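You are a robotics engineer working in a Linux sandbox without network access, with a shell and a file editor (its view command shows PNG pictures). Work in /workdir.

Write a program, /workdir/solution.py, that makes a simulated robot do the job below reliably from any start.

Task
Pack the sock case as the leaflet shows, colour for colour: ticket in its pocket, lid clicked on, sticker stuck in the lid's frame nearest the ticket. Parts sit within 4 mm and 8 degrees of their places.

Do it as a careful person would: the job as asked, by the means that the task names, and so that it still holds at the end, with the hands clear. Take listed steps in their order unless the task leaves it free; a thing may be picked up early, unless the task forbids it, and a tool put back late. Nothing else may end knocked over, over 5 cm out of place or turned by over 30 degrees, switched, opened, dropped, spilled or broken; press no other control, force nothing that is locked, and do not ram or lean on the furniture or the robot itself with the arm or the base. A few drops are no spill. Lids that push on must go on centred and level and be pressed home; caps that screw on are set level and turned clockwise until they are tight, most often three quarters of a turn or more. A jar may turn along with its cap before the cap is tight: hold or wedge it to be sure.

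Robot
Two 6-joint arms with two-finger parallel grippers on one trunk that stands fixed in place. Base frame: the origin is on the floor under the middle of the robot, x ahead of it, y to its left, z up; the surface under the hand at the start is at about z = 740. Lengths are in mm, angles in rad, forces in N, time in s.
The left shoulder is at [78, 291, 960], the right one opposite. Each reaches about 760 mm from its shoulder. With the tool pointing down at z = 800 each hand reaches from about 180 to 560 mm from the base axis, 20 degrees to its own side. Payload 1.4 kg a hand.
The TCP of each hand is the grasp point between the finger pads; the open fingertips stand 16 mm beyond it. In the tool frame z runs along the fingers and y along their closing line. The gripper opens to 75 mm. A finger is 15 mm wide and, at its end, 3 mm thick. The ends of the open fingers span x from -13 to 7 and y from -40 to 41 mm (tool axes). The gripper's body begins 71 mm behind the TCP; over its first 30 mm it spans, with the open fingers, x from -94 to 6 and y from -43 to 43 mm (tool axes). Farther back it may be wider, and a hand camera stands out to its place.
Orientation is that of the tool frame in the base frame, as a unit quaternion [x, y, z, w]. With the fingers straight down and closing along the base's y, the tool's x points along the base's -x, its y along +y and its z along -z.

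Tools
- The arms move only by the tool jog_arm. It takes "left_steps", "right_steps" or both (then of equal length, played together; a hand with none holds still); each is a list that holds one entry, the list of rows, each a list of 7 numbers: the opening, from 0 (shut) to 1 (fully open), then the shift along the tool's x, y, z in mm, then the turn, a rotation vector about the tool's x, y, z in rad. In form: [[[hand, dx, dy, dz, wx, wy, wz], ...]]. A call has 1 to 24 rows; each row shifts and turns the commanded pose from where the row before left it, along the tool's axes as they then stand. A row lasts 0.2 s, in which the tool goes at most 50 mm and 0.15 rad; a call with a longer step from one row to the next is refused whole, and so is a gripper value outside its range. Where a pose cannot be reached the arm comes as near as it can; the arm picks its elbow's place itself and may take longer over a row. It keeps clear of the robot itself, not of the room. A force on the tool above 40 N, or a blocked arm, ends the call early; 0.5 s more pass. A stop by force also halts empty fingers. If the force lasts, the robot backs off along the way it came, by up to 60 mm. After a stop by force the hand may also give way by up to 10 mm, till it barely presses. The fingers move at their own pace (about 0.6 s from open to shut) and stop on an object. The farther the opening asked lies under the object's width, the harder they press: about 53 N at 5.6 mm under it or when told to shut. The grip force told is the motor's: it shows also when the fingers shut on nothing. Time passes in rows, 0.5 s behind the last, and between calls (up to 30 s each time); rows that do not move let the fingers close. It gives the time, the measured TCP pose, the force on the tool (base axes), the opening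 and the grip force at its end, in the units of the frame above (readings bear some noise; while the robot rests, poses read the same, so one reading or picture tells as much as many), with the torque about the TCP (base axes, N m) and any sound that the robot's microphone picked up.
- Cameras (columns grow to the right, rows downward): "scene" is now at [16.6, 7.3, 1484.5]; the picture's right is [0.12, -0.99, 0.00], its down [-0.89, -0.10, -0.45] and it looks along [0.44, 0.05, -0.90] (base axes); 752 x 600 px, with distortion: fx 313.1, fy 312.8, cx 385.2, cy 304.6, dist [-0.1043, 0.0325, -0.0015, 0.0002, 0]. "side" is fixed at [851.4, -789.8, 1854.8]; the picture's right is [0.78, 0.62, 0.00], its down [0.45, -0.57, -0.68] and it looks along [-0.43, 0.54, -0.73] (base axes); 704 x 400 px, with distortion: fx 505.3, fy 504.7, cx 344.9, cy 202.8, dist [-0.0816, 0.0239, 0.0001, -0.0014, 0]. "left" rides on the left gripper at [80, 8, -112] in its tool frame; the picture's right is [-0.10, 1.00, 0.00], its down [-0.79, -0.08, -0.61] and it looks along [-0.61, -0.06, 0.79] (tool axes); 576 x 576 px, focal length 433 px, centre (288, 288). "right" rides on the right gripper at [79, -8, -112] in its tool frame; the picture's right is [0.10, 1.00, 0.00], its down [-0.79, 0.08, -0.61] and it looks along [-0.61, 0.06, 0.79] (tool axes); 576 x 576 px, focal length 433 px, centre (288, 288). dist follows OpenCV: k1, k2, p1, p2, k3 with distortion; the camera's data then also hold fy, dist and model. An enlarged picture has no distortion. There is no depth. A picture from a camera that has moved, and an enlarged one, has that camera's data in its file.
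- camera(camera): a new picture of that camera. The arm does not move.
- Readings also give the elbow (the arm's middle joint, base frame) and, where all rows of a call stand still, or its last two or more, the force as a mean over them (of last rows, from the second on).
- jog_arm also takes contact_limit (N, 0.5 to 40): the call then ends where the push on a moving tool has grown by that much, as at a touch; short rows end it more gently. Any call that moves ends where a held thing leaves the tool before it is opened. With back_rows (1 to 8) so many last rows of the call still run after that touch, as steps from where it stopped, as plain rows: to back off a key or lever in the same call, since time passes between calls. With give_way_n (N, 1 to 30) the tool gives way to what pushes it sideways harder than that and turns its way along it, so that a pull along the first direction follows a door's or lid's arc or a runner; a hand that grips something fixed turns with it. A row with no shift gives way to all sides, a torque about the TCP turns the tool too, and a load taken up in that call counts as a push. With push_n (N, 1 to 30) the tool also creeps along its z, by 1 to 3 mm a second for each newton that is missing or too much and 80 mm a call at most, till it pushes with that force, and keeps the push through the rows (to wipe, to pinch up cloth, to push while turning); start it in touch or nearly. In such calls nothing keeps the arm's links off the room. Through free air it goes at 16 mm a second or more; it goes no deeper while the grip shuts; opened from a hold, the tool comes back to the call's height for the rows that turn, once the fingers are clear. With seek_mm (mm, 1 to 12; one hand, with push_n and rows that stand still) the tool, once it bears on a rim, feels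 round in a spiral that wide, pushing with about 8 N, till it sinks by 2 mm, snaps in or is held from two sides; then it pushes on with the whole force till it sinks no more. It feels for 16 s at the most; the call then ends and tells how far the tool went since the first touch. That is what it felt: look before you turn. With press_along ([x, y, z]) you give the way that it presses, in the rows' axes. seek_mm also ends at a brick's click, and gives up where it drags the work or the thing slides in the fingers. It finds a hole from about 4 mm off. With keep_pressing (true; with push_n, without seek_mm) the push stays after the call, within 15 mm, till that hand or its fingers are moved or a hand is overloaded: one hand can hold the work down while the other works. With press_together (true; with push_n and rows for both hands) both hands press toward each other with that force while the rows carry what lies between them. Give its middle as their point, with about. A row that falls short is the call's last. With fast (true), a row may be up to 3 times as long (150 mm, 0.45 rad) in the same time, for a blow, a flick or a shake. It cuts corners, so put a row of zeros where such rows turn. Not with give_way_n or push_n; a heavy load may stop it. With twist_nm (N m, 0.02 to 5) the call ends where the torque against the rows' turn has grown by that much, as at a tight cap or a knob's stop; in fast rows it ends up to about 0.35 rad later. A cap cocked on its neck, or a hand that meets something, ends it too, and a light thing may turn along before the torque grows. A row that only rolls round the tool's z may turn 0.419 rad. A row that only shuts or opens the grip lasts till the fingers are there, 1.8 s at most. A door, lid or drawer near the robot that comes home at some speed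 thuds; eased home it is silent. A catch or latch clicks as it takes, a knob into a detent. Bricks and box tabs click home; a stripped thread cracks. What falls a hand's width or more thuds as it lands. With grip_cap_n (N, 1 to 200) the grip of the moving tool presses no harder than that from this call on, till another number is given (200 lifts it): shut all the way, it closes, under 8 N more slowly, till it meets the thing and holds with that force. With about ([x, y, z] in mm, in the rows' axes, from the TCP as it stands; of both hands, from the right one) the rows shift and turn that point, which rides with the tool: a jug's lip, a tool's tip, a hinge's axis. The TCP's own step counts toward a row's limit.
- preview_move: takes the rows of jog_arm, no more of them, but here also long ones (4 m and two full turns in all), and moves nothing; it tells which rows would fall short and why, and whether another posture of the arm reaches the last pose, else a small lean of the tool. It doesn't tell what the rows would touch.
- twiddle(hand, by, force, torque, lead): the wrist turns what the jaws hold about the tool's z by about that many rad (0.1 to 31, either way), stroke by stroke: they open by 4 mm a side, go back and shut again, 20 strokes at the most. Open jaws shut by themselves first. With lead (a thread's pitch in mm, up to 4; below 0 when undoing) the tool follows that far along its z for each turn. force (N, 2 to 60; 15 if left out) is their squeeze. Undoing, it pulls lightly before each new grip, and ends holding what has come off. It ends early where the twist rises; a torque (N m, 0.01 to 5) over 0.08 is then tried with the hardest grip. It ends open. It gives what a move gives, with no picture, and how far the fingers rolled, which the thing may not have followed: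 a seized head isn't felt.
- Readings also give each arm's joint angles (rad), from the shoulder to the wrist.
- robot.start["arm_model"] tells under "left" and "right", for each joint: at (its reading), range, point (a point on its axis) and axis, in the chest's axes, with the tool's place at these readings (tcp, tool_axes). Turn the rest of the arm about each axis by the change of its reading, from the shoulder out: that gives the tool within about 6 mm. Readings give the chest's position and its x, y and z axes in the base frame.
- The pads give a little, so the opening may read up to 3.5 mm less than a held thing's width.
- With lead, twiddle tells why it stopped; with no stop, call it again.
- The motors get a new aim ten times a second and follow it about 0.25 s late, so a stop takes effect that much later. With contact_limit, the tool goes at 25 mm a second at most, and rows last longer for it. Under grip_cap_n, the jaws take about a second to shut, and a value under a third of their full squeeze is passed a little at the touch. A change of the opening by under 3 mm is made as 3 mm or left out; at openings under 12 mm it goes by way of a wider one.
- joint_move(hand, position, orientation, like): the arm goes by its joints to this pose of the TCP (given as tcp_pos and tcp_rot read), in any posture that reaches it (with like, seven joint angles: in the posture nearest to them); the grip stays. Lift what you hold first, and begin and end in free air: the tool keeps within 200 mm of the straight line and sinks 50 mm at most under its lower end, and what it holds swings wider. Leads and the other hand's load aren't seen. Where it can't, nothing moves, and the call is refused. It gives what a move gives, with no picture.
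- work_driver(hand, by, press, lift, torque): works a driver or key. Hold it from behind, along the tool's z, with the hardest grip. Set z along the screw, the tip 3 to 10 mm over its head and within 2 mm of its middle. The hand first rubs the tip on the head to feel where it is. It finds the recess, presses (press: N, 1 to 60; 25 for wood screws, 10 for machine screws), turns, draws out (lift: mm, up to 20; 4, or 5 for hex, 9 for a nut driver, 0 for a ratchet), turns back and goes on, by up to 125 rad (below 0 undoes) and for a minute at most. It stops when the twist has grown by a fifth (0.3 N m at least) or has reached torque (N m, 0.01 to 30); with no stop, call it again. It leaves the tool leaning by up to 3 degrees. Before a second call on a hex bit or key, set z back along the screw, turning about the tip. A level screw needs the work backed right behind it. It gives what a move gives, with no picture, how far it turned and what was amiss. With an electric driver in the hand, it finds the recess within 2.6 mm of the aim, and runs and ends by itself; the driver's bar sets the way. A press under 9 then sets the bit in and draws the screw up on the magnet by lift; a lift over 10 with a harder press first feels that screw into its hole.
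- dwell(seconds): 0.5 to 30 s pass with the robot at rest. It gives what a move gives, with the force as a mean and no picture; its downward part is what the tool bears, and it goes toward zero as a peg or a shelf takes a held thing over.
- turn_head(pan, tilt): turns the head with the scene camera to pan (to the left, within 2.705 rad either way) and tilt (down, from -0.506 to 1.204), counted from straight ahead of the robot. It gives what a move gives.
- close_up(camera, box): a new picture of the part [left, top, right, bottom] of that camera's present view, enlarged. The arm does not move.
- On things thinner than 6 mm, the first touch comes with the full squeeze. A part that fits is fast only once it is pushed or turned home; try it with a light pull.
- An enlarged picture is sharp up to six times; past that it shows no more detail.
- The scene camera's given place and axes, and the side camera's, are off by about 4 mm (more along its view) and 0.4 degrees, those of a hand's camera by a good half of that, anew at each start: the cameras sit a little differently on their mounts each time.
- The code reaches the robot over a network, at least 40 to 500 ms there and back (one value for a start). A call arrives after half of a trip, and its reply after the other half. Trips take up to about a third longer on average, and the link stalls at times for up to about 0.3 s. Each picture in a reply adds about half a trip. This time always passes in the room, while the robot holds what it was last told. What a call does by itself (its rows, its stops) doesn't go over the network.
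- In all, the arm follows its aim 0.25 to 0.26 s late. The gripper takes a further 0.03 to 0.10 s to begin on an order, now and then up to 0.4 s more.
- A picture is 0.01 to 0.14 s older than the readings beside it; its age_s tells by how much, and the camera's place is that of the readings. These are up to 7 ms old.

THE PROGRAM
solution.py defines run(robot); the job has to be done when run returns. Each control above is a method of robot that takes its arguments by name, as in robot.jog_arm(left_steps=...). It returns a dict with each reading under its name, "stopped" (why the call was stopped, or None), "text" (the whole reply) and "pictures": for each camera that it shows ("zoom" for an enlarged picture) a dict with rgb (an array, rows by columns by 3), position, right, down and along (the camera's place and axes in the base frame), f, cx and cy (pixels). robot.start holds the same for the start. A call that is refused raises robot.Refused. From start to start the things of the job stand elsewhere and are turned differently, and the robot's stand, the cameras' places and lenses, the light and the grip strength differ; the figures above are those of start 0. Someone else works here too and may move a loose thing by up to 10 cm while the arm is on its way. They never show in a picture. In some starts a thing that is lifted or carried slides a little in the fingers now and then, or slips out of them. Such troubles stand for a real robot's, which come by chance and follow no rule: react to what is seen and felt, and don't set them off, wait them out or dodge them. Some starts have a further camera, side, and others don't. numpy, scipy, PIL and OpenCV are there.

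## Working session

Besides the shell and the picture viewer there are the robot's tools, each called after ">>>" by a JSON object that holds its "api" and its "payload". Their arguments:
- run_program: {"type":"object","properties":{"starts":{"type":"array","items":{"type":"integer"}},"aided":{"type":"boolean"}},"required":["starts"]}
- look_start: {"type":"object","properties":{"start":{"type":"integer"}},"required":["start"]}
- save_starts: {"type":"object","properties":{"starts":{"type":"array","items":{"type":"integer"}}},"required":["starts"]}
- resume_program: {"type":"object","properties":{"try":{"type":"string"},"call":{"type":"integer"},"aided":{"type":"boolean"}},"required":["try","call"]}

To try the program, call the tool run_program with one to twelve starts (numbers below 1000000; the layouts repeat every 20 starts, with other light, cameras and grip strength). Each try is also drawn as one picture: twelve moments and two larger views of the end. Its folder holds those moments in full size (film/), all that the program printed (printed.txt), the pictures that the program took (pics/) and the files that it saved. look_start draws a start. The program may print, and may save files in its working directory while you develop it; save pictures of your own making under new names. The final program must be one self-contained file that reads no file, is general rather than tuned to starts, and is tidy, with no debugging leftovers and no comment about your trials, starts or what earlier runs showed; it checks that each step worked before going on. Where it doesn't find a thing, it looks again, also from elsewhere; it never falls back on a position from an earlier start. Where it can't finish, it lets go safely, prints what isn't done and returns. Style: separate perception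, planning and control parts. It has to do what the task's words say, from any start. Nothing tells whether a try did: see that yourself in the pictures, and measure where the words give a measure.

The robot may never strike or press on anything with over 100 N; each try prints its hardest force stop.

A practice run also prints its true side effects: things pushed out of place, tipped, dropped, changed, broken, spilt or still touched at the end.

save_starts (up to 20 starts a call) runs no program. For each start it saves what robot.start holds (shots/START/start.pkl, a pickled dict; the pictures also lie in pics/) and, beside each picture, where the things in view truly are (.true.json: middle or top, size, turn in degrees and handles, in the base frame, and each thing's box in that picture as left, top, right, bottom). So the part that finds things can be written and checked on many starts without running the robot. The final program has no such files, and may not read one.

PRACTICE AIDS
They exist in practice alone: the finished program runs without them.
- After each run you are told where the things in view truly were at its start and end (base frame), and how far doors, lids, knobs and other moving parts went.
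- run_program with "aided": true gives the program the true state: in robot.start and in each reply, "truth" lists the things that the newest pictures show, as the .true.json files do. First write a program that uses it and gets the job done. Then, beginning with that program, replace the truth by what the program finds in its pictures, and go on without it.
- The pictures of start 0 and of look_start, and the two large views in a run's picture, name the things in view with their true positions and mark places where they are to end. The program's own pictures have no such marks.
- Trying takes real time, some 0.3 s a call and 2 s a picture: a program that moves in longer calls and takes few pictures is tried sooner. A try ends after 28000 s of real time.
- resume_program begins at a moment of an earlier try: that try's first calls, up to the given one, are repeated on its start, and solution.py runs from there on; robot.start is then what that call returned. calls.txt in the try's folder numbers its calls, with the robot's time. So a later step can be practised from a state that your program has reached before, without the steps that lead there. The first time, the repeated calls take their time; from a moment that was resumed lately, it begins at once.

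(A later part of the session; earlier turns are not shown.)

```bash
cd /workdir && cat src/m_rolls.py
```

```text
def take_roll(bench, rolls, targets):
    """Takes that of some standing rolls which goes best to a target; returns the load and its sense."""
    move, roll = max(((plan_roll(bench.arms, roll.T[:3, 3], targets, bench.obstacles(roll)), roll)
                      for roll in rolls), key=lambda choice: choice[0].score)
    what = f"{roll.colour} roll"
    arm, grasp = feasible(move, what).arm, inverse(roll.T) @ move.pick
    arm.grip(ROLL_GAPS[0])
    arm.travel(raised(move.pick, 50), TRAVEL_HEIGHT)
    seen = bench.sight_roll(arm, arm.look(), roll)
    aim = pose(p=(seen - roll.T)[:3, 3]) @ move.pick
    hand = close_on(arm, aim, aim, ROLL_WIDTHS, what, ROLL_GRIP, (2, 1.5, 2, 1.2, 1.2, 5))
    held = inverse(hand) @ pose(roll.T[:3, :3], seen[:3, 3])
    held[1, 3] = 0
    bench.loose.remove(roll)
    bench.vacated.append(roll.T[:2, 3])
    return Load(arm, held, inverse(bench.case) @ move.place @ inverse(grasp), ROLL_WIDTHS), roll.sense


class RollsStep:
    """The rolls go into their cells row by row; those that get nudged are centred again."""

    name = "the rolls in the middle of their cells"

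    def __init__(self, bench, cells):
        self.bench, self.drift = bench, np.zeros(3)
        self.cells = [CellStep(bench, colour, cell, self.drift) for colour, cell in cells]
        self.open = list(self.cells)

    def take(self):
        bench = self.bench
        bench.find_rolls()
        while self.open:
            keep(bench, self, 18 - len(self.open))  #D
            cell = min(self.open, key=lambda cell: (-cell.cell[0, 3], not cell.ready()))
            print("==", 18 - len(self.open), cell.name, max(a.time for a in bench.arms))  #D
            self.open.remove(cell)
            if not cell.ready():
                bench.find_rolls(cell.colour)
            if cell.ready() or perform(bench, RightingStep(bench, cell.colour)):
                perform(bench, cell)

    def done(self):
        print("== 18 recheck")  #D
        self.open = [cell for cell in self.cells if not cell.done()]
        return not self.open


class CellStep:
    """A roll of one colour goes into the middle of its cell; drift is how far rolls tend to land off."""

    def __init__(self, bench, colour, cell, drift):
        self.bench, self.colour, self.cell, self.drift = bench, colour, cell, drift
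        self.what, self.name = f"{colour} roll", f"a {colour} roll in its cell"
        self.released = self.off = None
        self.sense, self.fresh, self.tolerance = 1, False, 2.3

    def ready(self):
        return bool(self.released or self.bench.standing(self.colour))

    def take(self):
        if self.released and self.off is None and self.done():
            return None
        return self.centre() if self.released else self.fetch()

    def fetch(self):
        bench = self.bench
        bench.find_case()
        bench.find_rolls(self.colour)
        if not self.ready():
            raise Trouble(f"no standing {self.what} is found")
        load, self.sense = take_roll(bench, bench.standing(self.colour),
                                     [apply(bench.case, self.cell[:3, 3] - self.drift)])
        return load

    def put(self, load):
        bench, arm = self.bench, load.arm
        arm.travel(load.hand(raised(bench.case @ load.place, 76)), TRAVEL_HEIGHT)
        view = arm.look()
        load.check(view, roll_shape(view, load.pose, self.sense), self.what, (2.5, 0.5, 2.5, 0.5, 1, 2),
                   0.25 * bench.strictness)
        case = bench.sight_case(arm, view, [roll_outline(load.pose)])
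        seat = load.hand(case @ load.place)
        arm.move(raised(seat, 49), step=8)
        arm.settle(raised(seat, 49), (1.2, 1.2, 2, 1.5, 1.5, 8), load.held[:3, 3])
        arm.move(raised(seat, 10), step=8, free=False)
        if (arm.pose - seat)[2, 3] > 25:
            raise Trouble(f"the {self.what} doesn't go into its cell")
        bench.packed.append(self.cell)
        self.fresh = True
        self.set_down(arm, load.held[:3, 3], seat)

    def set_down(self, arm, middle, seat, *way):
        """Lets the roll go just over its seat; middle is its point in the hand."""
        try:
            if way:
                arm.move(*way, step=2, free=False)
            arm.settle(raised(seat, 3.5), (0.8, 0.8, 1.5, 1.5, 1.5, 8), middle, tries=6)
        finally:
            self.released = arm, middle, inverse(self.bench.case) @ raised(arm.pose, (seat - arm.pose)[2, 3])
            arm.grip(ROLL_GAPS[1])
        arm.move(raised(arm.pose, 35), step=10, free=False)

    def centre(self):
        """Takes the roll again much as it was let go, and shifts it by what it lies off."""
        (arm, middle, hand), case = self.released, self.bench.case
        off, self.off = self.off, None
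        arm.grip(ROLL_GAPS[1])
        arm.travel(raised(case @ hand, 35), TRAVEL_HEIGHT)
        grasp = raised(case @ hand, 5)
        close_on(arm, grasp, grasp, ROLL_WIDTHS, self.what, ROLL_GRIP, (1, 1, 2, 1.2, 1.2, 3))
        seat = pose(p=-case[:3, :3] @ off) @ arm.pose
        self.set_down(arm, middle, seat, raised(seat, 5))
        self.released = arm, middle, shift(z=-5) @ self.released[2]

    def views(self):
        """Pictures of the case, each with the case's pose in it: the head's, then the hands'."""
        bench = self.bench
        bench.find_case()
        yield bench.shown, bench.case
        for arm, view in bench.hand_views(apply(bench.case @ self.cell, Z * ROLL_HALF), 260.0):
            mask = view.mask.copy()
            case, view.mask = bench.sight_case(arm, view, least=0.4), mask
            yield view, case

    def done(self):
        """Looks at the cell; notes by how much its roll lies off, or that it is empty."""
        if self.released is None:
            return False
        for view, case in self.views():
            top = case @ self.cell @ shift(z=GROOVE_TOP)
            tops = find_spirals(view, top, (8, 8), self.sense)
            print("  cell", [(round(float(a), 2), xyt(inverse(top) @ T)[:2], roll_colour(view, T) if view.white is not None else "") for a, T in tops], self.drift)  #D
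            if tops:
                break
        else:
            self.bench.packed = [cell for cell in self.bench.packed if cell is not self.cell]
            self.released = None
            return False
        off = (inverse(top) @ tops[0][1])[:3, 3]
        self.drift += 0.25 * off * self.fresh
        self.fresh = False
        if np.linalg.norm(off) > self.tolerance:
            self.off = off
            self.tolerance = min(self.tolerance + 0.2, 3.3)
            return False
        self.tolerance = max(self.tolerance, 2.9)
        return True


class RightingStep:
    """A roll that lies on its side is stood up on the mat; one that is in the way is set aside first."""

    def __init__(self, bench, colour):
        self.bench, self.colour = bench, colour
        self.what, self.name = f"lying {colour} roll", f"a {colour} roll stood up"
        self.laid = None

    def take(self):
        bench = self.bench
        if self.done():
            return None
        source = bench.find_lying_roll(self.colour, self.laid)
        spots = bench.free_spots()
        if not len(spots):
            raise Trouble(f"there is no room for the {self.what}")
        arm = min(bench.arms, key=lambda arm: np.linalg.norm(arm.kinematics.base - source[:3, 3])
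                  + np.linalg.norm(arm.kinematics.base[:2] - spots[0]))
        move, target = plan_righting(arm, source, spots, bench.obstacles())
        behind = source[:3, 3] + 120 * arm.inward(source)
        in_way = [roll for roll in bench.loose if np.linalg.norm(roll.T[:3, 3] - behind) < 100]
        if move.merit < 0 and in_way:
            spot = max(spots, key=lambda spot: np.linalg.norm(spot - behind[:2]))
            return take_roll(bench, in_way, [(*spot, MAT + ROLL_HALF)])[0]
        feasible(move, self.what)
        arm.grip(arm.FULL_GAP)
        aim = pose(p=(self.sight(arm, move.pick, source) - source)[:3, 3]) @ move.pick
        hand = close_on(arm, aim, aim, ROLL_WIDTHS, self.what, ROLL_GRIP, (2.5, 2.5, 2.5, 2.5, 2.5, 2.5))
        held = inverse(hand) @ aim @ inverse(move.place) @ target
        held[1, 3] = 0
        return Load(arm, held, inverse(bench.case) @ target, ROLL_WIDTHS)

    def sight(self, arm, pick, source):
        """Brings the hand over its grasp and returns where its camera, there or higher up, shows the roll."""
        over = raised(pick, 48)
        higher = plan_view(arm, source[:3, 3], heading(pick) + np.pi, 220, self.bench.obstacles())
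        for T in (over, higher)[:1 + (higher is not None)]:
            arm.travel(T, TRAVEL_HEIGHT)
            view = arm.look()
            fit, seen = refine_lying(view, source, 18)
            print("   sight", fit, xyt(inverse(source) @ seen)); dump("lying", view)  #D
            if fit > 0.6:
                break
        else:
            if self.bench.strictness == 1:
                raise Trouble(f"the {arm.side} hand's camera doesn't show the {self.what} where it should be")
            seen = source
        if T is not over:
            arm.travel(over, TRAVEL_HEIGHT)
        return seen

    def put(self, load):
        arm, hand = load.arm, load.hand(self.bench.case @ load.place)
        arm.travel(raised(hand, 40), TRAVEL_HEIGHT + 20)
        arm.move(raised(hand, -3), step=4, free=False)
        print("   down", xyt(inverse(self.bench.case @ load.place) @ load.pose), arm.force)  #D
        arm.look()  #D
        arm.relax()
        arm.grip(arm.FULL_GAP)
        self.laid = load.pose
        arm.move(raised(arm.pose, 48), step=8, free=False)

    def done(self):
        self.bench.find_rolls()
        return bool(self.bench.standing(self.colour))
```

```bash
cd /workdir && cat src/g_planning.py
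```

```text
# =============================================================================================
# Planning
# =============================================================================================


GRIPPER_BODY = np.vstack([
    lattice((-94, -69, -44, -19, 6), (-43, -21, 0, 21, 43), (-71, -101)),
    lattice((-76, -44, -12), (-32, 0, 32), (-130, -165, -200)),
    lattice((30, 60), (-25, 0, 25), (-112,)),
    [(x, y, z) for x, z in ((97, -99), (111, -117), (77, -143)) for y in (-30, 0, 30)]])
FINGERTIP = np.array([-1.5, 0.0, 13.0])
CARD_GAP, RIM_GAP, HANDLE_GAP, STICKER_GAP, ROLL_GAPS = 16.0, 20.0, 34.0, 50.0, (68.0, 58.0)
DIVIDER_WIDTHS, PAPER_WIDTHS, HANDLE_WIDTHS, ROLL_WIDTHS = (0.45, 4), (-1, 4), (9, 20), (34, 53)
ROLL_GRIP = 12.0
NEAREST_CARD = 196.0  # nearer than this, the robot's body is in the hand's way
SLIDE = 38.0  # as far as a thing can be slid and still count as in its place


def finger_points(gap):
    upper = np.array([(7.3, 26, -52), (8, 36, -70), (-30, 18, -70), (-50, 0, -45)]) + Y * gap / 2
    return np.vstack([finger_corners(gap, 1), finger_corners(gap, -1), upper, upper * [1, -1, 1]])


class Obstacle:
    """A box on a pose, which a radius widens and rounds in plan; fingers may enter a hollow one."""

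    def __init__(self, T, half, height, radius=0.0, hollow=False):
        self.T, self.half, self.height = T, np.array(half, float), height
        self.radius, self.hollow = radius, hollow

    def distance(self, points):
        local = apply(inverse(self.T), points)
        dx, dy = np.abs(local[..., 0]) - self.half[0], np.abs(local[..., 1]) - self.half[1]
        plan = (np.hypot(np.maximum(dx, 0), np.maximum(dy, 0)) + np.minimum(np.maximum(dx, dy), 0)
                - self.radius)
        up = np.abs(local[..., 2] - self.height / 2) - self.height / 2
        return np.hypot(np.maximum(plan, 0), np.maximum(up, 0)) + np.minimum(np.maximum(plan, up), 0)


ROBOT_BODY = [Obstacle(shift(0, 0, 600), (164, 400), 262), Obstacle(shift(0, 0, 850), (60, 50), 700)] + [
    Obstacle(shift(60, y, 850), (0, 0), 160, 64) for y in (-300, 300)]
MAT_TOP = Obstacle(shift(0, 0, 0), (2000, 2000), MAT)


def clearance(poses, points, obstacles, enough=25.0):
    """For each hand pose, the least distance of these tool points from the obstacles."""
    least = np.full(len(poses), enough)
    placed = points @ np.swapaxes(poses[:, :3, :3], 1, 2) + poses[:, None, :3, 3]
    middle, size = placed.mean(1), np.linalg.norm(points - points.mean(0), axis=1).max()
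    for obstacle in obstacles:
        near = obstacle.distance(middle) < size + enough
        least[near] = np.minimum(least[near], obstacle.distance(placed[near]).min(1, initial=enough))
    return least


def merit(arm, poses, gap, obstacles, lifts=(0,)):
    """How well an arm takes each hand pose and those straight over it: 1 is easy, 0 is just so."""
    lifted = np.array([raised(poses, lift) for lift in lifts])
    flat, fingers = lifted.reshape(-1, 4, 4), finger_points(gap)
    merits = arm.rough_room(flat) / 0.25 - 1
    near = np.flatnonzero(merits > -1.4)
    q = arm.calibration.joints(flat[near])
    merits[near] = np.min([
        (arm.kinematics.room(q) - 0.04) / 0.25, (arm.kinematics.spare_reach(q) - 1) / 24,
        (clearance(arm.kinematics.forward(q), np.vstack([GRIPPER_BODY, fingers]), ROBOT_BODY) - 1) / 12,
        (clearance(flat[near], GRIPPER_BODY, obstacles + [MAT_TOP]) - 3) / 15,
        clearance(flat[near], fingers, [o for o in obstacles if not o.hollow]) / 9], 0)
    merits = np.minimum(merits, 1)
    for failed in arm.failures:
        alike = (flat[:, :3, :3] * failed[:3, :3]).sum((1, 2)) > 1 + 2 * np.cos(20 * DEG)
        merits[alike & (np.linalg.norm((flat - failed)[:, :2, 3], axis=1) < 30) & (merits > 0)] *= 0.3
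    return merits.reshape(lifted.shape[:-2]).min(0)


def raised(T, height):
    return shift(z=height) @ T


class Move:
    """A way to take a thing from one place to another: the hand's poses at both ends."""

    def __init__(self, score, merit, arm, pick, place):
        self.score, self.merit, self.arm, self.pick, self.place = score, merit, arm, pick, place


def plan_move(arms, picks, places, costs, gaps, lifts, obstacles):
    """The best move, where picks[g] and places[g] hold the hand's possible poses with grasp g."""
    moves, start = [], picks[0][0][:3, 3]
    for rank, arm in enumerate(sorted(arms, key=lambda arm: np.linalg.norm(arm.kinematics.base - start))):
        ends = []
        for poses, gap, lift in zip((picks, places), gaps, lifts):
            merits = merit(arm, np.asarray(poses), gap, obstacles, (0, lift))
            twist = np.abs(arm.kinematics.solve(np.asarray(poses))[..., 4:]).sum(-1)
            scores = np.where(merits > 0, merits - 0.12 * twist, merits - 9)
            ends.append((scores.max(1), scores.argmax(1), merits))
        (first, i, pick_merits), (second, j, place_merits) = ends
        scores = np.minimum(first, second) + 0.2 * (first + second) - costs - 0.7 * rank
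        g = int(scores.argmax())
        moves.append(Move(scores[g], min(pick_merits[g, i[g]], place_merits[g, j[g]]), arm,
                          picks[g][i[g]], places[g][j[g]]))
    return max(moves, key=lambda move: move.score)


def plan_view(arm, target, yaw, distance, obstacles, lowest=880.0):
    """A hand pose, near the given yaw and distance, whose camera looks at the target."""
    sight = np.array([-0.5, 0.0, 0.866])
    poses, costs = [], []
    for swing, pitch, farther in itertools.product((0, -15, 15, -30, 30, -50, 50), range(-20, 41, 5),
                                                   (0, -30, 40, 80, 130)):
        T = tool(yaw + swing * DEG, pitch * DEG)
        T[:3, 3] = target - T[:3, :3] @ (sight * (distance + farther) + arm.mount[:3, 3])
        poses.append(T)
        costs.append(abs(swing) / 60 + abs(pitch - 10) / 100 + abs(farther) / 200)
    poses = np.array(poses)
    merits = merit(arm, poses, arm.gap, obstacles)
    scores = np.where((merits > 0) & (poses[:, 2, 3] >= lowest), merits - costs, -np.inf)
    return poses[scores.argmax()] if np.isfinite(scores.max()) else None


def top_grasp(top, yaw, pitch, depth):
    """The hand over a point of a thing's top, its fingers' lowest corner that far under it."""
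    T = tool(yaw, pitch) @ pose(p=-FINGERTIP)
    return pose(p=top - Z * (depth + apply(T, finger_corners(0, 1)[1:4])[:, 2].min())) @ T


def plan_ridge(arms, holds, depth, source, targets, gap, lifts, obstacles):
    """A move of a thing held across a ridge along its y; holds are (point of the top, end, cost).

    The hand's camera looks along the ridge toward that end.
    """
    picks, places, costs = [], [], []
    for (top, end, cost), pitch in itertools.product(holds, range(-25, 51, 5)):
        grasp = top_grasp(np.array(top, float), -end * np.pi / 2, pitch * DEG, depth)
        picks.append([source @ grasp])
        places.append([target @ grasp for target in targets])
        costs.append(cost + abs(pitch - 8) / 100)
    return plan_move(arms, picks, places, np.array(costs), (gap, gap), lifts, obstacles)


def either_way(T):
    return [T, T @ turn(Z * np.pi)]


def plan_card(arms, card, source, targets, obstacles):
    """A card is held near the end that the camera looks at."""
    holds = [((0, end * (card.length / 2 - inset), card.height), end, abs(inset - card.insets[0]) / 100)
             for end in (1, -1) for inset in card.insets]
    return plan_ridge(arms, holds, card.depth, source, targets, CARD_GAP, (50, 60), obstacles)


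def lid_seat(case, lid):
    """The lid's place on the case, the way round that it lies."""
    return case @ level(0, 0, LID_SEAT, np.pi * (case[:3, 0] @ lid[:3, 0] < 0))


def plan_lid(arms, source, target, obstacles):
    holds = [((0, along, LID_TOP + HANDLE_HEIGHT), end, abs(along) / 60)
             for end in (1, -1) for along in (0, -15, 15)]
    return plan_ridge(arms, holds, 15, source, [target], HANDLE_GAP, (40, 45), obstacles)


def plan_case_slide(arms, case, goal, obstacles):
    """The case is slid by the rim of a side wall."""
    quarter = turn(Z * np.pi / 2)
    holds = [((side * (CASE_INNER[1] + CASE_OUTER[1]) / 2, along, CASE_RIM), end, abs(along) / 100)
             for side in (1, -1) for end in (1, -1) for along in (0, 30, 55)]
    return plan_ridge(arms, holds, 8, case @ quarter, [goal @ quarter], RIM_GAP, (30, 30), obstacles)


def plan_rack_slide(arms, rack, card, goal, obstacles):
    """The rack is slid by the middle of a divider that stands in it."""
    holds = [((0, 0, card.height), end, 0) for end in (1, -1)]
    return plan_ridge(arms, holds, 22, rack @ card.in_rack, [goal @ card.in_rack], CARD_GAP, (40, 40), obstacles)


def plan_room(arms, case, lid, rack, block, obstacles):
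    """Short slides, as (thing, start, goal), that bring the case's far side and the ticket within reach."""
    slides = []
    if plan_lid(arms, lid, lid_seat(case, lid), obstacles).merit < 0.3:
        free = POCKET_FRONT - apply(inverse(case), block[:3, 3])[0] - BLOCK_HALF[0]
        nearer = np.clip(free - 10, 0, 28)
        slides.append(("case", case, case @ level(-nearer, -np.sqrt(SLIDE ** 2 - nearer ** 2), 0, -7 * DEG)))
    elif (rack @ TICKET.in_rack)[0, 3] < NEAREST_CARD:
        free = apply(inverse(rack), lid[:3, 3])[0] - LID_HALF[0] - RACK_HALF[0]
        if free < SLIDE + 6:
            slides.append(("lid", lid, shift(SLIDE + 9 - free) @ lid))
        slides.append(("rack", rack, shift(SLIDE) @ rack))
    return slides


def scooping(sticker, tilt, y, z, gap):
    """The hand, tilted from level, with its lower fingertip at y and z of the sticker's frame."""
    sideways = pose(np.array([-X, -Z, -Y]).T)
    return sticker @ shift(0, y, z) @ turn(X * tilt) @ sideways @ shift(0, -gap / 2, -16)


def hand_obstacles(T):
    """The body and the shut fingers of a hand at this pose."""
    return [Obstacle(T @ shift(8, 0, -200), (103, 45), 140), Obstacle(T @ shift(-20, 0, -70), (30, 18), 86)]


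def plan_press(arms, first, last, obstacles):
    """The shut fingertips go to two points and those between them, turned alike."""
    ways = list(itertools.product(range(0, 360, 15), range(0, 46, 5)))
    picks, places = ([[top_grasp(point, yaw * DEG, pitch * DEG, 0)] for yaw, pitch in ways]
                     for point in (first, last))
    return plan_move(arms, picks, places, np.array(ways)[:, 1] / 100, (0, 0), (40, 40), obstacles)


def plan_roll(arms, source, targets, obstacles):
    """A standing roll is held round its top, at one pitch from start to end."""
    pitches = np.arange(-30, 56, 5)
    grasps = np.array([[top_grasp(Z * ROLL_HALF, yaw * DEG, pitch * DEG, 20) for yaw in range(0, 360, 15)]
                       for pitch in pitches])
    places = np.concatenate([pose(p=target) @ grasps for target in targets], 1)
    return plan_move(arms, pose(p=source) @ grasps, places, np.abs(pitches - 5) / 100,
                     ROLL_GAPS, (60, 75), obstacles)


def plan_righting(arm, source, spots, obstacles):
    """Stands a lying roll on one of the spots; if the wrist can't, lays it there so that it then can.

    Returns the move and the roll's pose at its end. Fingers that come askew turn the roll square.
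    """
    ways = np.array(list(itertools.product((0, 180), range(-55, 56, 5), (8, -8, -19, -27))))
    grasps = np.array([[turn(-Y * np.pi / 2) @ top_grasp(X * along + Z * ROLL_RADIUS, (yaw + askew) * DEG, pitch * DEG, 33)
                        for askew in (0, -15, 15)] for yaw, pitch, along in ways])
    places = list(itertools.product(spots, np.arange(0, 360, 15) * DEG))
    standing = np.array([level(*spot, MAT + ROLL_HALF, yaw) for spot, yaw in places])
    laid = np.array([lying((*spot, MAT + ROLL_RADIUS), yaw) for spot, yaw in places])

    def merits(poses):
        twist = np.abs(arm.kinematics.solve(poses)[..., 4:]).sum(-1)
        return merit(arm, poses, arm.FULL_GAP, obstacles, (0, 48)) - 0.02 * twist

    picks, stands = merits(source @ grasps), merits(standing @ grasps[:, :1])
    askew = (picks - (0, 0.4, 0.4)).argmax(1)
    picks = np.take_along_axis(picks, askew[:, None], 1)
    targets, ends = standing, stands
    if np.minimum(picks, stands).max() < 0.3:
        lays = merits(laid @ grasps[:, :1])
        rightable = np.minimum(lays, stands.max(1, keepdims=True))[ways[:, 2] > 0].max(0)
        targets, ends = laid, np.minimum(lays, rightable)
    scores = np.minimum(picks, ends) + 0.1 * (picks + ends) - (0.3 * (askew > 0) - ways[:, 2] / 100)[:, None]
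    g, t = np.unravel_index(scores.argmax(), scores.shape)
    return Move(scores[g, t], min(picks[g, 0], ends[g, t]), arm, source @ grasps[g, askew[g]],
                targets[t] @ grasps[g, 0]), targets[t]


def roll_obstacle(T, hollow=False):
    return Obstacle(pose(p=T[:3, 3] - Z * ROLL_HALF), (0, 0), 2 * ROLL_HALF, ROLL_RADIUS, hollow)
```

```bash
cd /workdir && cat src/e_rolls.py
```

```text
# ---------------------------------------------------------------------------------------------
# Rolls. A roll's frame lies in its middle; seen from its top, its groove winds out to the left.
# ---------------------------------------------------------------------------------------------

ROLL_RADIUS, ROLL_HALF = 23.5, 33.0
GROOVE_PITCH, GROOVE_START, GROOVE_TOP = 5.55, 6.4, 32.5
FLAP_ANGLE, BEVEL, BAND_HALF = 1.38, (1.3, 2.5), 6.5
HUES = {"blue": (-0.27, -0.08, 0.34), "red": (0.54, -0.29, -0.24), "teal": (-0.49, 0.23, 0.26),
        "yellow": (0.40, 0.22, -0.62), "grey": (0.0, 0.0, 0.0)}
BAND_HUE = (0.09, 0.03, -0.12)


class Roll:
    """A standing roll; upside down, its groove winds in the sense -1."""

    def __init__(self, colour, T, sense):
        self.colour, self.T, self.sense = colour, T, sense


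def lying(middle, yaw):
    """The pose of a roll on its side, its top toward the yaw."""
    return level(*middle, yaw) @ turn(Y * np.pi / 2)


def roll_outline(T, radius=ROLL_RADIUS, half=ROLL_HALF):
    angles = np.linspace(0, 2 * np.pi, 16, endpoint=False)
    return apply(T, [(radius * np.cos(a), radius * np.sin(a), z) for a in angles for z in (-half, half)])


def ring_edges(radius, z, angles, outward, upward):
    out = np.c_[np.cos(angles), np.sin(angles), 0 * angles]
    return np.c_[out * np.reshape(radius, (-1, 1)) + Z * z, np.cross(Z, out), outward * out + upward * Z]


def cloth_radius(angles):
    return ROLL_RADIUS + 0.3 - GROOVE_PITCH * ((FLAP_ANGLE - angles) % (2 * np.pi)) / (2 * np.pi)


def roll_edges(eye):
    """The far rim of a roll's top, and on its near side the band's edges and the lower rim."""
    toward, away = np.arctan2(eye[1], eye[0]), np.hypot(eye[0], eye[1])
    half = np.arccos(min(ROLL_RADIUS / away, 1))
    steep = np.arctan2(away, eye[2] - ROLL_HALF) < np.arctan2(*BEVEL)
    inset, drop = (0, BEVEL[1]) if steep else (BEVEL[0], 0)
    near = toward + np.linspace(-0.8, 0.8, 25) * half
    far = toward + np.pi + np.linspace(-1, 1, 31) * (np.pi - half)
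    side = np.abs(np.sin(far - toward)) ** 4
    top = ring_edges(cloth_radius(far) - inset * (1 - side), 0, far, 1, 0)
    top[:, 2] = ROLL_HALF - drop * (1 - side) - BEVEL[1] * side
    return np.vstack([top, ring_edges(cloth_radius(near) - inset, drop - ROLL_HALF, near, 1, 0)]
                     + [ring_edges(ROLL_RADIUS, up * BAND_HALF, near, 0, -up) for up in (1, -1)])


def cloth_likeness(view, T):
    """A feature that is highest for the colour which the picture has on the side of a roll at T."""
    toward = apply(inverse(T), view.eye) * (1, 1, 0)
    side = lattice((-4, 0, 4), (-4, 0, 4), (16, 19, 22)) + 20 * unit(toward)
    cloth = np.median(np.log(view.sample(view.rgb, apply(T, side)) + 8.0), axis=0)

    def likeness(rgb):
        off = np.log(rgb + 8) - cloth.astype(np.float32)
        light = off.mean(-1)
        hue = cv2.GaussianBlur(off - light[..., None], (0, 0), 0.7)
        return -np.linalg.norm(hue, axis=-1) - 0.2 * np.abs(light)

    return likeness


def roll_shape(view, T, sense):
    mirror = np.array([1, sense, 1])
    return Shape(lambda eye: roll_edges(eye * mirror) * np.tile(mirror, 3), cloth_likeness(view, T), 0.04)


def hull_pixels(view, points, count):
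    """Pixels spaced evenly round the outline of the convex body that these points span."""
    hull = cv2.convexHull(view.project(points).astype(np.float32))[:, 0]
    ring = np.vstack([hull, hull[:1]])
    way = np.r_[0, np.cumsum(np.linalg.norm(np.diff(ring, axis=0), axis=1))]
    return np.stack([np.interp(np.arange(count) * way[-1] / count, way, side) for side in ring.T], 1)


def lying_pixels(view, T):
    """Pixels on the cloth of a lying roll, on its band, and round about it."""
    eye = apply(inverse(T), view.eye)
    near = np.arctan2(eye[1], eye[0]) + np.linspace(-1.15, 1.15, 9)
    cloth, band = (np.vstack([ring_edges(radius, z, near, 0, 0)[:, :3] for z in heights])
                   for radius, heights in ((20, (-30, -25, -19, -13, 13, 19, 25, 30)), (ROLL_RADIUS, (-4, -2, 0, 2, 4))))
    end = ring_edges(17, np.sign(eye[2]) * (ROLL_HALF - 1), np.arange(16) * np.pi / 8, 0, 0)[:, :3]
    around = [hull_pixels(view, roll_outline(T, *size), 40) for size in ((25, 36), (29, 39))]
    return view.project(apply(T, np.vstack([cloth, end]))), view.project(apply(T, band)), np.vstack(around)


def tint(rgb):
    """Colour on a scale of ratios, on which lightness counts for little."""
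    shade = np.log(rgb + 8)
    return shade - 0.85 * shade.mean(-1, keepdims=True)


def parting(cloth, other):
    """How cleanly two sets of colours fall apart, from 0 to 1, for each row of them."""
    start = cloth.mean(1, keepdims=True)
    way = other.mean(1, keepdims=True) - start
    way /= (np.linalg.norm(way, axis=-1, keepdims=True) + 0.02) ** 2
    low, high = (np.clip((((part - start) * way).sum(-1) - 0.2) / 0.6, 0, 1).mean(1) for part in (cloth, other))
    return high - low


def fit_lying(view, middle, yaws, reach):
    """The lying roll near a point that best parts its cloth from its band and the ground: (fit, pose)."""
    steps = np.linspace(-reach, reach, 15)
    shifts = lattice(steps, steps, (0,))
    moved = (view.project(middle + shifts) - view.project(middle))[:, None]
    fits = np.zeros((len(yaws), len(shifts)))
    for k, yaw in enumerate(yaws):
        parts = lying_pixels(view, lying(middle, yaw))
        if all(view.shows(uv).mean() > 0.5 for uv in parts):
            cloth, band, ground = (read_pixels(view.feature(tint), uv[view.shows(uv)] + moved) for uv in parts)
            fits[k] = (parting(cloth, band) + parting(cloth, ground)) / 2
    best = np.exp((fits - fits.max()) / 0.008)
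    best /= best.sum()
    yaw = np.angle(best.sum(1) @ np.exp(2j * (yaws - yaws.mean()))) / 2 + yaws.mean()
    return fits.max(), lying(middle + best.sum(0) @ shifts, yaw)


def refine_lying(view, T, reach):
    """Fits a lying roll near a pose: (fit, pose)."""
    for reach, swing in ((reach, 20), (4, 8)):
        yaws = np.arctan2(T[1, 2], T[0, 2]) + np.linspace(-swing, swing, 9) * DEG
        fit, T = fit_lying(view, T[:3, 3], yaws, reach)
    return fit, T


def blobs(image):
    """The middles of patches, about 11 pixels wide, that are brighter than what is round them."""
    filled = cv2.blur(image, (11, 11))
    amount = cv2.GaussianBlur(filled - cv2.blur(filled, (31, 31)), (0, 0), 2)
    return np.argwhere((amount == ndimage.maximum_filter(amount, 15)) & (amount > 0.12))


def find_lying(view, T, half, colour, ground):
    """Lying rolls of a colour round a pose, as (fit, pose); ground(point) is the height under them."""
    shade = np.log((cv2.GaussianBlur(view.rgb, (0, 0), 1) + 8.0) / (view.white + 8)).astype(np.float32)
    light = shade.mean(-1)
    hues, hue = shade - light[..., None], np.array(HUES.get(colour, HUES["grey"]), np.float32)
    cloth = np.clip(1.5 - np.linalg.norm(hues - hue, axis=-1) / (0.09 + 0.3 * np.linalg.norm(hue)), 0, 1)
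    if colour not in HUES:
        cloth *= (light > -0.8) == (colour == "white")
    grid, uv = plan_pixels(view, T, half, 4.0)
    patches = [grid[i, j] for power in (1, 4) for i, j in blobs(read_pixels(cloth, uv) ** power * view.shows(uv))]
    for middle in apply(T, distinct(np.array(patches), np.eye(3), 10, 40).reshape(-1, 3)):
        middle[2] = ground(middle) + ROLL_RADIUS
        fit, roll = refine_lying(view, fit_lying(view, middle, np.arange(0, 180, 12) * DEG, 28)[1], 6)
        body, band, _ = lying_pixels(view, roll)
        if (np.median(read_pixels(cloth, body)) > 0.3 and np.median(read_pixels(light, band)) > -1
                and np.linalg.norm(np.median(read_pixels(hues, band), axis=0) - BAND_HUE) < 0.13):
            yield fit, roll


def top_evidence(view, T):
    """Above zero if the groove in a lying roll's end shows that its top lies as in the pose."""
    facing = np.sign(apply(inverse(T), view.eye)[2])
    end = T @ turn(X * np.pi * (facing < 0)) @ shift(z=GROOVE_TOP)
    plain, mirrored = (max([strength for strength, _ in find_spirals(view, end, (7, 7), sense, 0.0)], default=0)
                       for sense in (1, -1))
    return facing * (plain - mirrored)


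def plan_pixels(view, T, half, step):
    """A grid on the x-y plane of a pose: its points in that frame and their pixels."""
    xs, ys = (np.arange(-h, h + step / 2, step) for h in half)
    grid = np.stack([*np.meshgrid(xs, ys, indexing="ij"), np.zeros((len(xs), len(ys)))], -1)
    return grid, view.project(apply(T, grid))


def find_spirals(view, T, half, sense=1, least=0.3, step=0.7):
    """Spirals of one sense on the x-y plane of a pose, as (strength, pose), the clearest first."""
    grid, uv = plan_pixels(view, T, np.add(half, 20), step)
    image, shown = read_pixels(view.feature(brightness), uv), view.shows(uv)
    detail = image - cv2.GaussianBlur(image, (0, 0), 2 / step)
    detail = shown * detail / np.sqrt(cv2.GaussianBlur(detail ** 2, (0, 0), 2 / step) + 0.01 ** 2)
    x, y = np.mgrid[-27:28, -27:28] * step
    r = np.hypot(x, y)
    ring = (r > 4) & (r < 18.5)
    wave = ring * np.exp(1j * (2 * np.pi * (r - GROOVE_START) / GROOVE_PITCH - sense * np.arctan2(y, x)))
    response = -fftconvolve(detail, wave[::-1, ::-1], "same") * np.sqrt(2) / ring.sum()
    strength = np.abs(response)
    peaks = np.argwhere((strength == ndimage.maximum_filter(strength, int(50 / step))) & (strength > least))
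    found = []
    for i, j in peaks:
        cap = np.maximum(strength - 0.85 * strength[i, j], 0) * (np.linalg.norm(grid - grid[i, j], axis=-1) < 3)
        middle = np.tensordot(cap, grid, 2) / cap.sum()
        found.append((strength[i, j], T @ level(*middle, -sense * np.angle(response[i, j]))))
    return sorted(found, key=lambda spiral: -spiral[0])


def stands(view, roll, strength):
    """Whether a spiral of this strength and the outline under it together show a standing roll."""
    return strength > 0.64 or strength + locate(view, roll_shape(view, roll.T, roll.sense), roll.T,
                                                spread(2, 2, 2, yaw=4), draws=1000).share / 2 > 0.64


def roll_colour(view, top):
    """The colour's name of the roll whose end lies at this pose."""
    grid, uv = plan_pixels(view, top, (46, 46), 1.0)
    radius, pixels = np.linalg.norm(grid, axis=-1), read_pixels(view.rgb, uv) + 8.0
    shade = np.log(np.percentile(pixels[radius < 17], 65, axis=0) / (view.white + 8))
    name = min(HUES, key=lambda name: np.linalg.norm(shade - shade.mean() - HUES[name]))
    if name != "grey":
        return name
    around = np.log(np.median(pixels[(radius > 34) & (radius < 46)]) / (view.white.mean() + 8))
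    return "white" if shade.mean() - around / 2 > -0.45 else "black"


def case_white(view, case):
    """The colour that the case's rim has in the picture."""
    half = np.add(CASE_INNER, CASE_OUTER) / 2
    rim = np.vstack([side_edge(axis, sign, half, CASE_RIM, 1)[:, :3]
                     for axis, sign in itertools.product((0, 1), (1, -1))])
    uv = view.project(apply(case, rim))
    return np.percentile(read_pixels(view.rgb, uv)[view.shows(uv)], 70, axis=0)
```

```bash
cd /workdir && cat src/j_bench.py
```

```text
# =============================================================================================
# The job
# =============================================================================================

TRAVEL_HEIGHT = 900.0


def dump(name, view, *pairs):  #D
    im = view.rgb.copy()  #D
    for shape, T in pairs:  #D
        P, uv, n = project_edges(view, shape.seen_from(view, T), T); ok = view.shows(uv)  #D
        off = edge_offsets(view.feature(shape.feature), uv, n, 3, shape.contrast)  #D
        for u, o, s in zip(uv, off, ok):  #D
            if np.abs(u).max() < 3000: cv2.circle(im, (int((u[0]-.5)*16), int((u[1]-.5)*16)), 12, (0,0,255) if not s else (0,255,0) if abs(o) < 1 else (255,0,0), -1, cv2.LINE_AA, 4)  #D
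    dump.n = getattr(dump, "n", 0) + 1  #D
    cv2.imwrite("d%03d_%s.png" % (dump.n, name), im[..., ::-1])  #D
    import pickle; maps, view._maps = view._maps, {}  #D
    pickle.dump((view.__dict__, [T for _, T in pairs]), open("d%03d_%s.pkl" % (dump.n, name), "wb")); view._maps = maps  #D
def xyt(T): return np.round(np.r_[T[:3, 3], rotvec(T[:3, :3]) / DEG], 1)  #D
def tr(label, load, case):  #D
    things = Arm.truth["things"] if isinstance(Arm.truth, dict) else Arm.truth  #D
    mine = inverse(case @ load.place) @ load.pose; R = load.place[:3, :3]; out = ""  #D
    if things:  #D
        divs = [t for t in things if "divider" in t["name"] and t["centre"][1] > case[1, 3] - 100]  #D
        if len(divs) == 5: tr.case = np.r_[np.mean([t["centre"][:2] for t in divs], 0), MAT]  #D
        t = min(things, key=lambda t: np.linalg.norm(np.array(t["centre"]) - load.pose[:3, 3]))  #D
        if hasattr(tr, "case"): out = (np.array(t["centre"]) - tr.case - load.place[:3, 3] - R @ mine[:3, 3], t["tilt"])  #D
    print("   TR", label, np.round(R @ mine[:3, 3], 1), np.round(R @ rotvec(mine[:3, :3]) / DEG, 1), "truth-belief", out)  #D
def tc(label, T, arm=None, case=None):  #D
    if arm is not None and Arm.truth is not None: arm.robot.camera(camera="scene") if 0 else arm.jog([[arm.opening, 0, 0, 0, 0, 0, 0]])  #D
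    things = Arm.truth["things"] if isinstance(Arm.truth, dict) else Arm.truth  #D
    things = [t for t in things or [] if "roll" not in t["name"]]  #D
    if not things: return  #D
    c = apply(T, (0, 0, 21)); t = min(things, key=lambda t: np.linalg.norm(np.array(t["centre"]) - c))  #D
    if "ticket" in t["name"]: c = apply(T, (0, 0, 33))  #D
    print("   TC", label, "belief", np.round(c, 1), "truth-belief", np.round(np.array(t["centre"]) - c, 1), "tilt", round(np.arccos(min(T[2, 2], 1)) / DEG, 1), t.get("tilt"), "yaw", round(heading(T) / DEG, 1), t.get("turn", t.get("yaw")), "" if case is None else xyt(case))  #D
np.set_printoptions(suppress=True, precision=2, linewidth=170)  #D


class Bench:
    """The robot, what it knows of the things before it, and the looks that keep that true."""

    def __init__(self, robot):
        self.robot = robot
        self.left, self.right = self.arms = [Arm(robot, side) for side in ("left", "right")]
        self.scene = SceneCamera(robot)
        self.case = self.leaflet = self.rack = self.lid = self.block = self.shown = None
        self.racked = LONG_DIVIDERS + SHORT_DIVIDERS
        self.loose, self.packed, self.vacated = [], [], []
        self.mat = None
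        self.ticket_in = False
        self.strictness = 1.0

    def park(self, arm):
        side = np.sign(arm.kinematics.base[1])
        place = shift(270, side * 490, 980) @ tool(side * 45 * DEG)
        if np.abs(difference(arm.pose, place)[:3]).max() > 40:
            arm.travel(place, TRAVEL_HEIGHT + 40 * arm.holds())
            arm.restate(arm.kinematics.solve(arm.command))

    def stand_back(self):
        for arm in self.arms:
            try:
                self.park(arm)
            except Trouble:
                arm.come_free()
                self.park(arm)

    def open_hands(self):
        for arm in self.arms:
            if arm.holds():
                arm.grip(arm.gap + 14)

    def obstacles(self, handled=None):
        """What the hands keep clear of; the fingers may go to the handled roll."""
        things = [Obstacle(self.case, CASE_FLANGE, CASE_RIM, hollow=True),
                  Obstacle(self.leaflet, (100, 280), 350)]
        things += [roll_obstacle(self.case @ cell) for cell in self.packed]
        things += [roll_obstacle(roll.T, roll is handled) for roll in self.loose]
        if self.rack is not None:
            things.append(Obstacle(self.rack, (RACK_HALF[0], 114), 46, hollow=True))
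        if self.lid is not None:
            things += [Obstacle(self.lid, LID_HALF, LID_TOP, hollow=True),
                       Obstacle(self.lid, HANDLE_HALF, LID_TOP + HANDLE_HEIGHT, hollow=True)]
        if self.block is not None:
            things.append(Obstacle(self.block @ shift(-4, 14), (34, 59), BLOCK_TOP, hollow=True))
        if self.ticket_in:
            things.append(Obstacle(self.case @ POCKET, (1, TICKET.length / 2), TICKET.height))
        return things

    def hand_views(self, target, distance=330.0):
        """Each hand that is free and can look at a place, with its picture of it."""
        for arm in self.arms:
            toward = np.arctan2(*(target - arm.kinematics.base)[1::-1])
            T = plan_view(arm, target, toward, distance, [] if self.case is None else self.obstacles())
            if T is not None and not arm.holds():
                arm.travel(T, TRAVEL_HEIGHT)
                view = arm.look()
                self.park(arm)
                yield arm, view

    def find(self, what, shape, last, region, half, shares, mark=None, doubt=spread(4, 4, yaw=3)):
        """Finds a thing where it was last seen, else by its mark round the region, also by hand.

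        shares are the parts of its edges that make a find sure, and that are enough at a pinch.
        """
        def inspect(view, T):
            fit = locate(view, shape, T, doubt, draws=2500, keep=6)
            print("  find", what, xyt(fit.T), round(fit.share, 2))  #D
            dump(what, view, (shape, fit.T))  #D
            return fit, view

        def finds():
            if last is not None:
                yield inspect(self.scene.look(last, np.add(half, 25)), last)
            wide, root = self.scene.look(region, np.add(half, (200, 260))), spread(75, 90, yaw=11)
            for _, view in itertools.chain([(None, wide)], self.hand_views(region[:3, 3])):
                for x in search(view, mark or shape, region, root, draws=40000, first=9, keep=3):
                    T = displaced(region, root @ x)
                    yield inspect(self.scene.look(T, np.add(half, 25)), T)
                    if view is not wide:
                        yield inspect(view, T)
                if best[0].share >= shares[1]:
                    return

        best, region = None, region if last is None else last
        for find in finds():
            if best is None or find[0].share > best[0].share:
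                best = find
            if best[0].share >= shares[0]:
                break
        if best[0].share < shares[1]:
            raise Trouble(f"the {what} isn't found")
        self.shown = best[1]
        return best[0].T

    def find_case(self):
        """Finds the case; the first time, it also tells the scene camera's error."""
        first = self.case is None
        doubt = spread(4, 4, 6, 0.5, 0.5, 3) if first else spread(4, 4, yaw=3)
        seen = self.find("case", CASE, self.case, level(480, 0, MAT), (112, 125), (0.72, 0.45), doubt=doubt)
        if first:
            seen, self.scene.correction = corrected_eye(self.shown, seen)
            self.shown.T = self.scene.correction @ self.shown.T
            self.leaflet = seen @ shift(130, -200, TABLE - MAT) @ turn(Y * 25 * DEG) @ shift(100)
            self.mat, self.scene.white = seen, case_white(self.shown, seen)
        self.case = seen

    def find_rack(self):
        self.rack = self.find("rack", rack_shape(self.racked), self.rack, self.case @ shift(-150, -280),
                              (80, 115), (0.66, 0.4), doubt=spread(14, 6, yaw=3))

    def find_lid(self):
        self.lid = self.find("lid", LID, self.lid, self.case @ shift(0, -280), LID_HALF, (0.85, 0.6), HANDLE)

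    def find_block(self):
        self.block = self.find("sticker's block", BLOCK, self.block, self.case @ shift(-150), (45, 75),
                               (0.68, 0.35))

    def roll_views(self):
        """Pictures of where the rolls wait, from the head and then from the hands."""
        yield self.scene.look(self.mat @ shift(-50, 230), (280, 330))
        for _, view in self.hand_views(apply(self.mat, (-20, 260, 40)), 400.0):
            yield view

    def find_rolls(self, wanted=None):
        """Finds the rolls that stand outside the cells; for a wanted colour it looks farther."""
        self.loose = []
        tops = self.mat @ shift(-50, 200, ROLL_HALF + GROOVE_TOP)
        for view in self.roll_views():
            spirals = [(*spiral, sense) for sense in (1, -1)
                       for spiral in find_spirals(view, tops, (330, 420), sense)]
            for strength, top, sense in sorted(spirals, key=lambda spiral: -spiral[0]):
                known = [roll.T for roll in self.loose] + [self.case @ cell for cell in self.packed]
                roll = Roll(roll_colour(view, top), top @ shift(z=-GROOVE_TOP), sense)
                if all(np.linalg.norm((T - top)[:2, 3]) > 30 for T in known) and stands(view, roll, strength):
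                    self.loose.append(roll)
            print("  rolls", [(r.colour[:3], *np.round(r.T[:2, 3]).astype(int).tolist()) + ("down",) * (r.sense < 0) for r in self.loose])  #D
            if wanted is None or self.standing(wanted):
                return

    def standing(self, colour):
        return [roll for roll in self.loose if roll.colour == colour]

    def ground(self, point):
        """The height of what a loose roll rests on: the dividers, the mat or the table beyond it."""
        if (np.abs(apply(inverse(self.case), point)[:2]) < CASE_INNER).all():
            return MAT + CASE_FLOOR + LONG_DIVIDERS[0].height
        return MAT if apply(inverse(self.mat), point)[0] < MAT_EDGE else TABLE

    def find_lying_roll(self, colour, laid=None):
        """The pose of a roll that lies on its side; laid is how it was last put down."""
        for view in self.roll_views():
            for roll in self.loose:
                view.cover(roll_outline(roll.T), 2)
            found = find_lying(view, self.mat @ shift(-50, 200, 20), (330, 420), colour, self.ground)
            fit, T = max(found, key=lambda roll: roll[0], default=(0, None))
            print("  lying", fit, T is not None and xyt(T)[:3])  #D
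            if fit > 0.72 * self.strictness ** 0.5:
                near = self.scene.look(pose(p=T[:3, 3] - 30 * Z), (70, 70))
                T = refine_lying(near, T, 4)[1]
                print("  top", top_evidence(near, T), top_evidence(view, T)); dump("lying", near)  #D
                evidence = top_evidence(near, T) + top_evidence(view, T)
                if laid is not None:
                    evidence += 0.2 * laid[:3, 2] @ T[:3, 2]
                return T if evidence > 0 else T @ turn(X * np.pi)
        raise Trouble(f"no {colour} roll is found")

    def free_spots(self):
        """The clearest places on that part of the mat where rolls stand or have stood."""
        stood = np.array(self.vacated + [roll.T[:2, 3] for roll in self.loose])
        ground = cv2.convexHull(stood.astype(np.float32))
        spots = lattice(*(np.arange(low, high, 8.0) for low, high in zip(stood.min(0), stood.max(0))), (MAT + 20,))
        spots = spots[[cv2.pointPolygonTest(ground, tuple(spot[:2]), False) >= 0 for spot in spots]]
        clear = np.min([thing.distance(spots) for thing in self.obstacles()], 0)
        order = np.argsort(np.linalg.norm(spots[:, :2] - stood.mean(0), axis=1) / 10 - np.minimum(clear, 90))
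        return distinct(spots[order][clear[order] > 40, :2], np.eye(2), 45, 8)

    def sight(self, arm, view, shape, T, root, what, least, **options):
        """Finds a thing in a hand's picture, near where it is expected; root is that pose's doubt."""
        fit = locate(view, shape, T, combined(arm.doubt(T[:3, 3]), root), **options)
        print("   sight", what, round(fit.share, 2), fit.count, xyt(inverse(T) @ fit.T))  #D
        dump(what, view, (shape, fit.T))  #D
        if fit.share < least * self.strictness:
            raise Trouble(f"the {arm.side} hand's camera doesn't show the {what} where it should be")
        return fit

    def sight_case(self, arm, view, covered=(), least=0.5, doubt=1.0):
        """The case's pose as a hand's camera shows it, but for the bodies that cover it."""
        for points in list(covered) + [roll_outline(self.case @ cell) for cell in self.packed] + [
                roll_outline(roll.T) for roll in self.loose]:
            view.cover(points)
        root = doubt * spread(1, 1, yaw=0.5)
        return self.sight(arm, view, CASE, self.case, root, "case", least, draws=2500).T

    def sight_rack(self, arm, view):
        """The rack's pose as a hand's camera shows it; its long edges would hide a shift along them."""
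        shape = rack_shape(self.racked)
        fit = self.sight(arm, view, shape, self.rack, spread(2, 2, yaw=1), "rack", 0.35)
        other = locate(view, shape, fit.T, spread(1, 40, 1, yaw=2, axes=fit.T))
        if other.score > fit.score + 20 and np.linalg.norm((other.T - fit.T)[:3, 3]) > 10:
            raise Trouble("the rack has been moved")
        return fit.T

    def sight_roll(self, arm, view, roll):
        """A standing roll's pose as a hand's camera shows it: by its spiral, and then by its outline."""
        top, root = roll.T @ shift(z=GROOVE_TOP), spread(2, 2, 1, yaw=4)
        tops = find_spirals(view, top, (10, 10), roll.sense, 0.45)
        if not tops:
            return self.sight(arm, view, roll_shape(view, roll.T, roll.sense), roll.T, root,
                              f"{roll.colour} roll", 0.45).T
        T, root = sighted(view, roll.T, combined(arm.doubt(top[:3, 3]), root), top[:3, 3], tops[0][1][:3, 3])
        fit = locate(view, roll_shape(view, T, roll.sense), T, root, draws=1500, first=8)
        print("   sight", roll.colour, "roll", round(fit.share, 2), round(tops[0][0], 2), (T - roll.T)[:3, 3], (fit.T - roll.T)[:3, 3])  #D
        dump(roll.colour + " roll", view, (roll_shape(view, T, roll.sense), fit.T))  #D
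        return fit.T if fit.share > 0.4 else T

    def sight_lid(self, arm, least=0.55):
        return self.sight(arm, arm.look(), LID, self.lid, spread(2, 2, 1, yaw=0.5), "lid", least).T

    def calibrate(self, arm):
        """Learns the arm's errors from views of the case, and its camera's from its fingers."""
        centre = apply(self.case, (0, 0, 30))
        toward = np.arctan2(*(centre - arm.kinematics.base)[1::-1])
        square = heading(self.case)
        across = square - np.sign(arm.kinematics.base[1]) * np.pi / 2
        sights = []
        for yaw, distance in ((toward, 330), (square, 280), (across, 300), (toward, 240)):
            T = plan_view(arm, centre, yaw, distance, self.obstacles())
            if T is None:
                continue
            arm.travel(T, TRAVEL_HEIGHT)
            view = arm.look()
            fit = locate(view, CASE, self.case, arm.doubt(self.case[:3, 3]),
                         draws=4000 if sights else 20000, first=14 if sights else 25, keep=6)
            print("  cal", xyt(T)[:3], round(fit.share, 2), fit.count, np.round(difference(self.case, fit.T) * [1, 1, 1, 57, 57, 57], 1))  #D
            dump("cal", view, (CASE, fit.T))  #D
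            if fit.share < 0.5:
                continue
            eye, arm.white = self.case @ inverse(fit.T) @ view.T, case_white(view, fit.T)
            B = carry(arm.pose[:3, 3] - fit.T[:3, 3])
            sights.append((arm.q, eye, 4 * B @ fit.cov @ B.T, view))
            arm.calibration.learn(arm.q, eye @ inverse(arm.mount), sights[-1][2])
        if len(sights) < 2:
            raise Trouble(f"the {arm.side} hand's camera doesn't show the case")
        for *_, view in sights:
            view.T, view.mask = arm.given_mount, np.zeros_like(view.mask)
        fingers = refine([sight[3] for sight in sights], finger_shape(arm.gap), np.eye(4),
                         spread(3, 3, 3), reaches=(16, 12, 8, 5, 3, 2, 2))
        print("  fingers", xyt(fingers.T)[:3], round(fingers.share, 2))  #D
        arm.mount = inverse(fingers.T) @ arm.given_mount
        arm.calibration = Calibration(arm.kinematics)
        for q, eye, cov, _ in sights:
            arm.calibration.learn(q, eye @ inverse(arm.mount), cov)
        print("  offsets", arm.calibration.offsets / DEG)  #D
```

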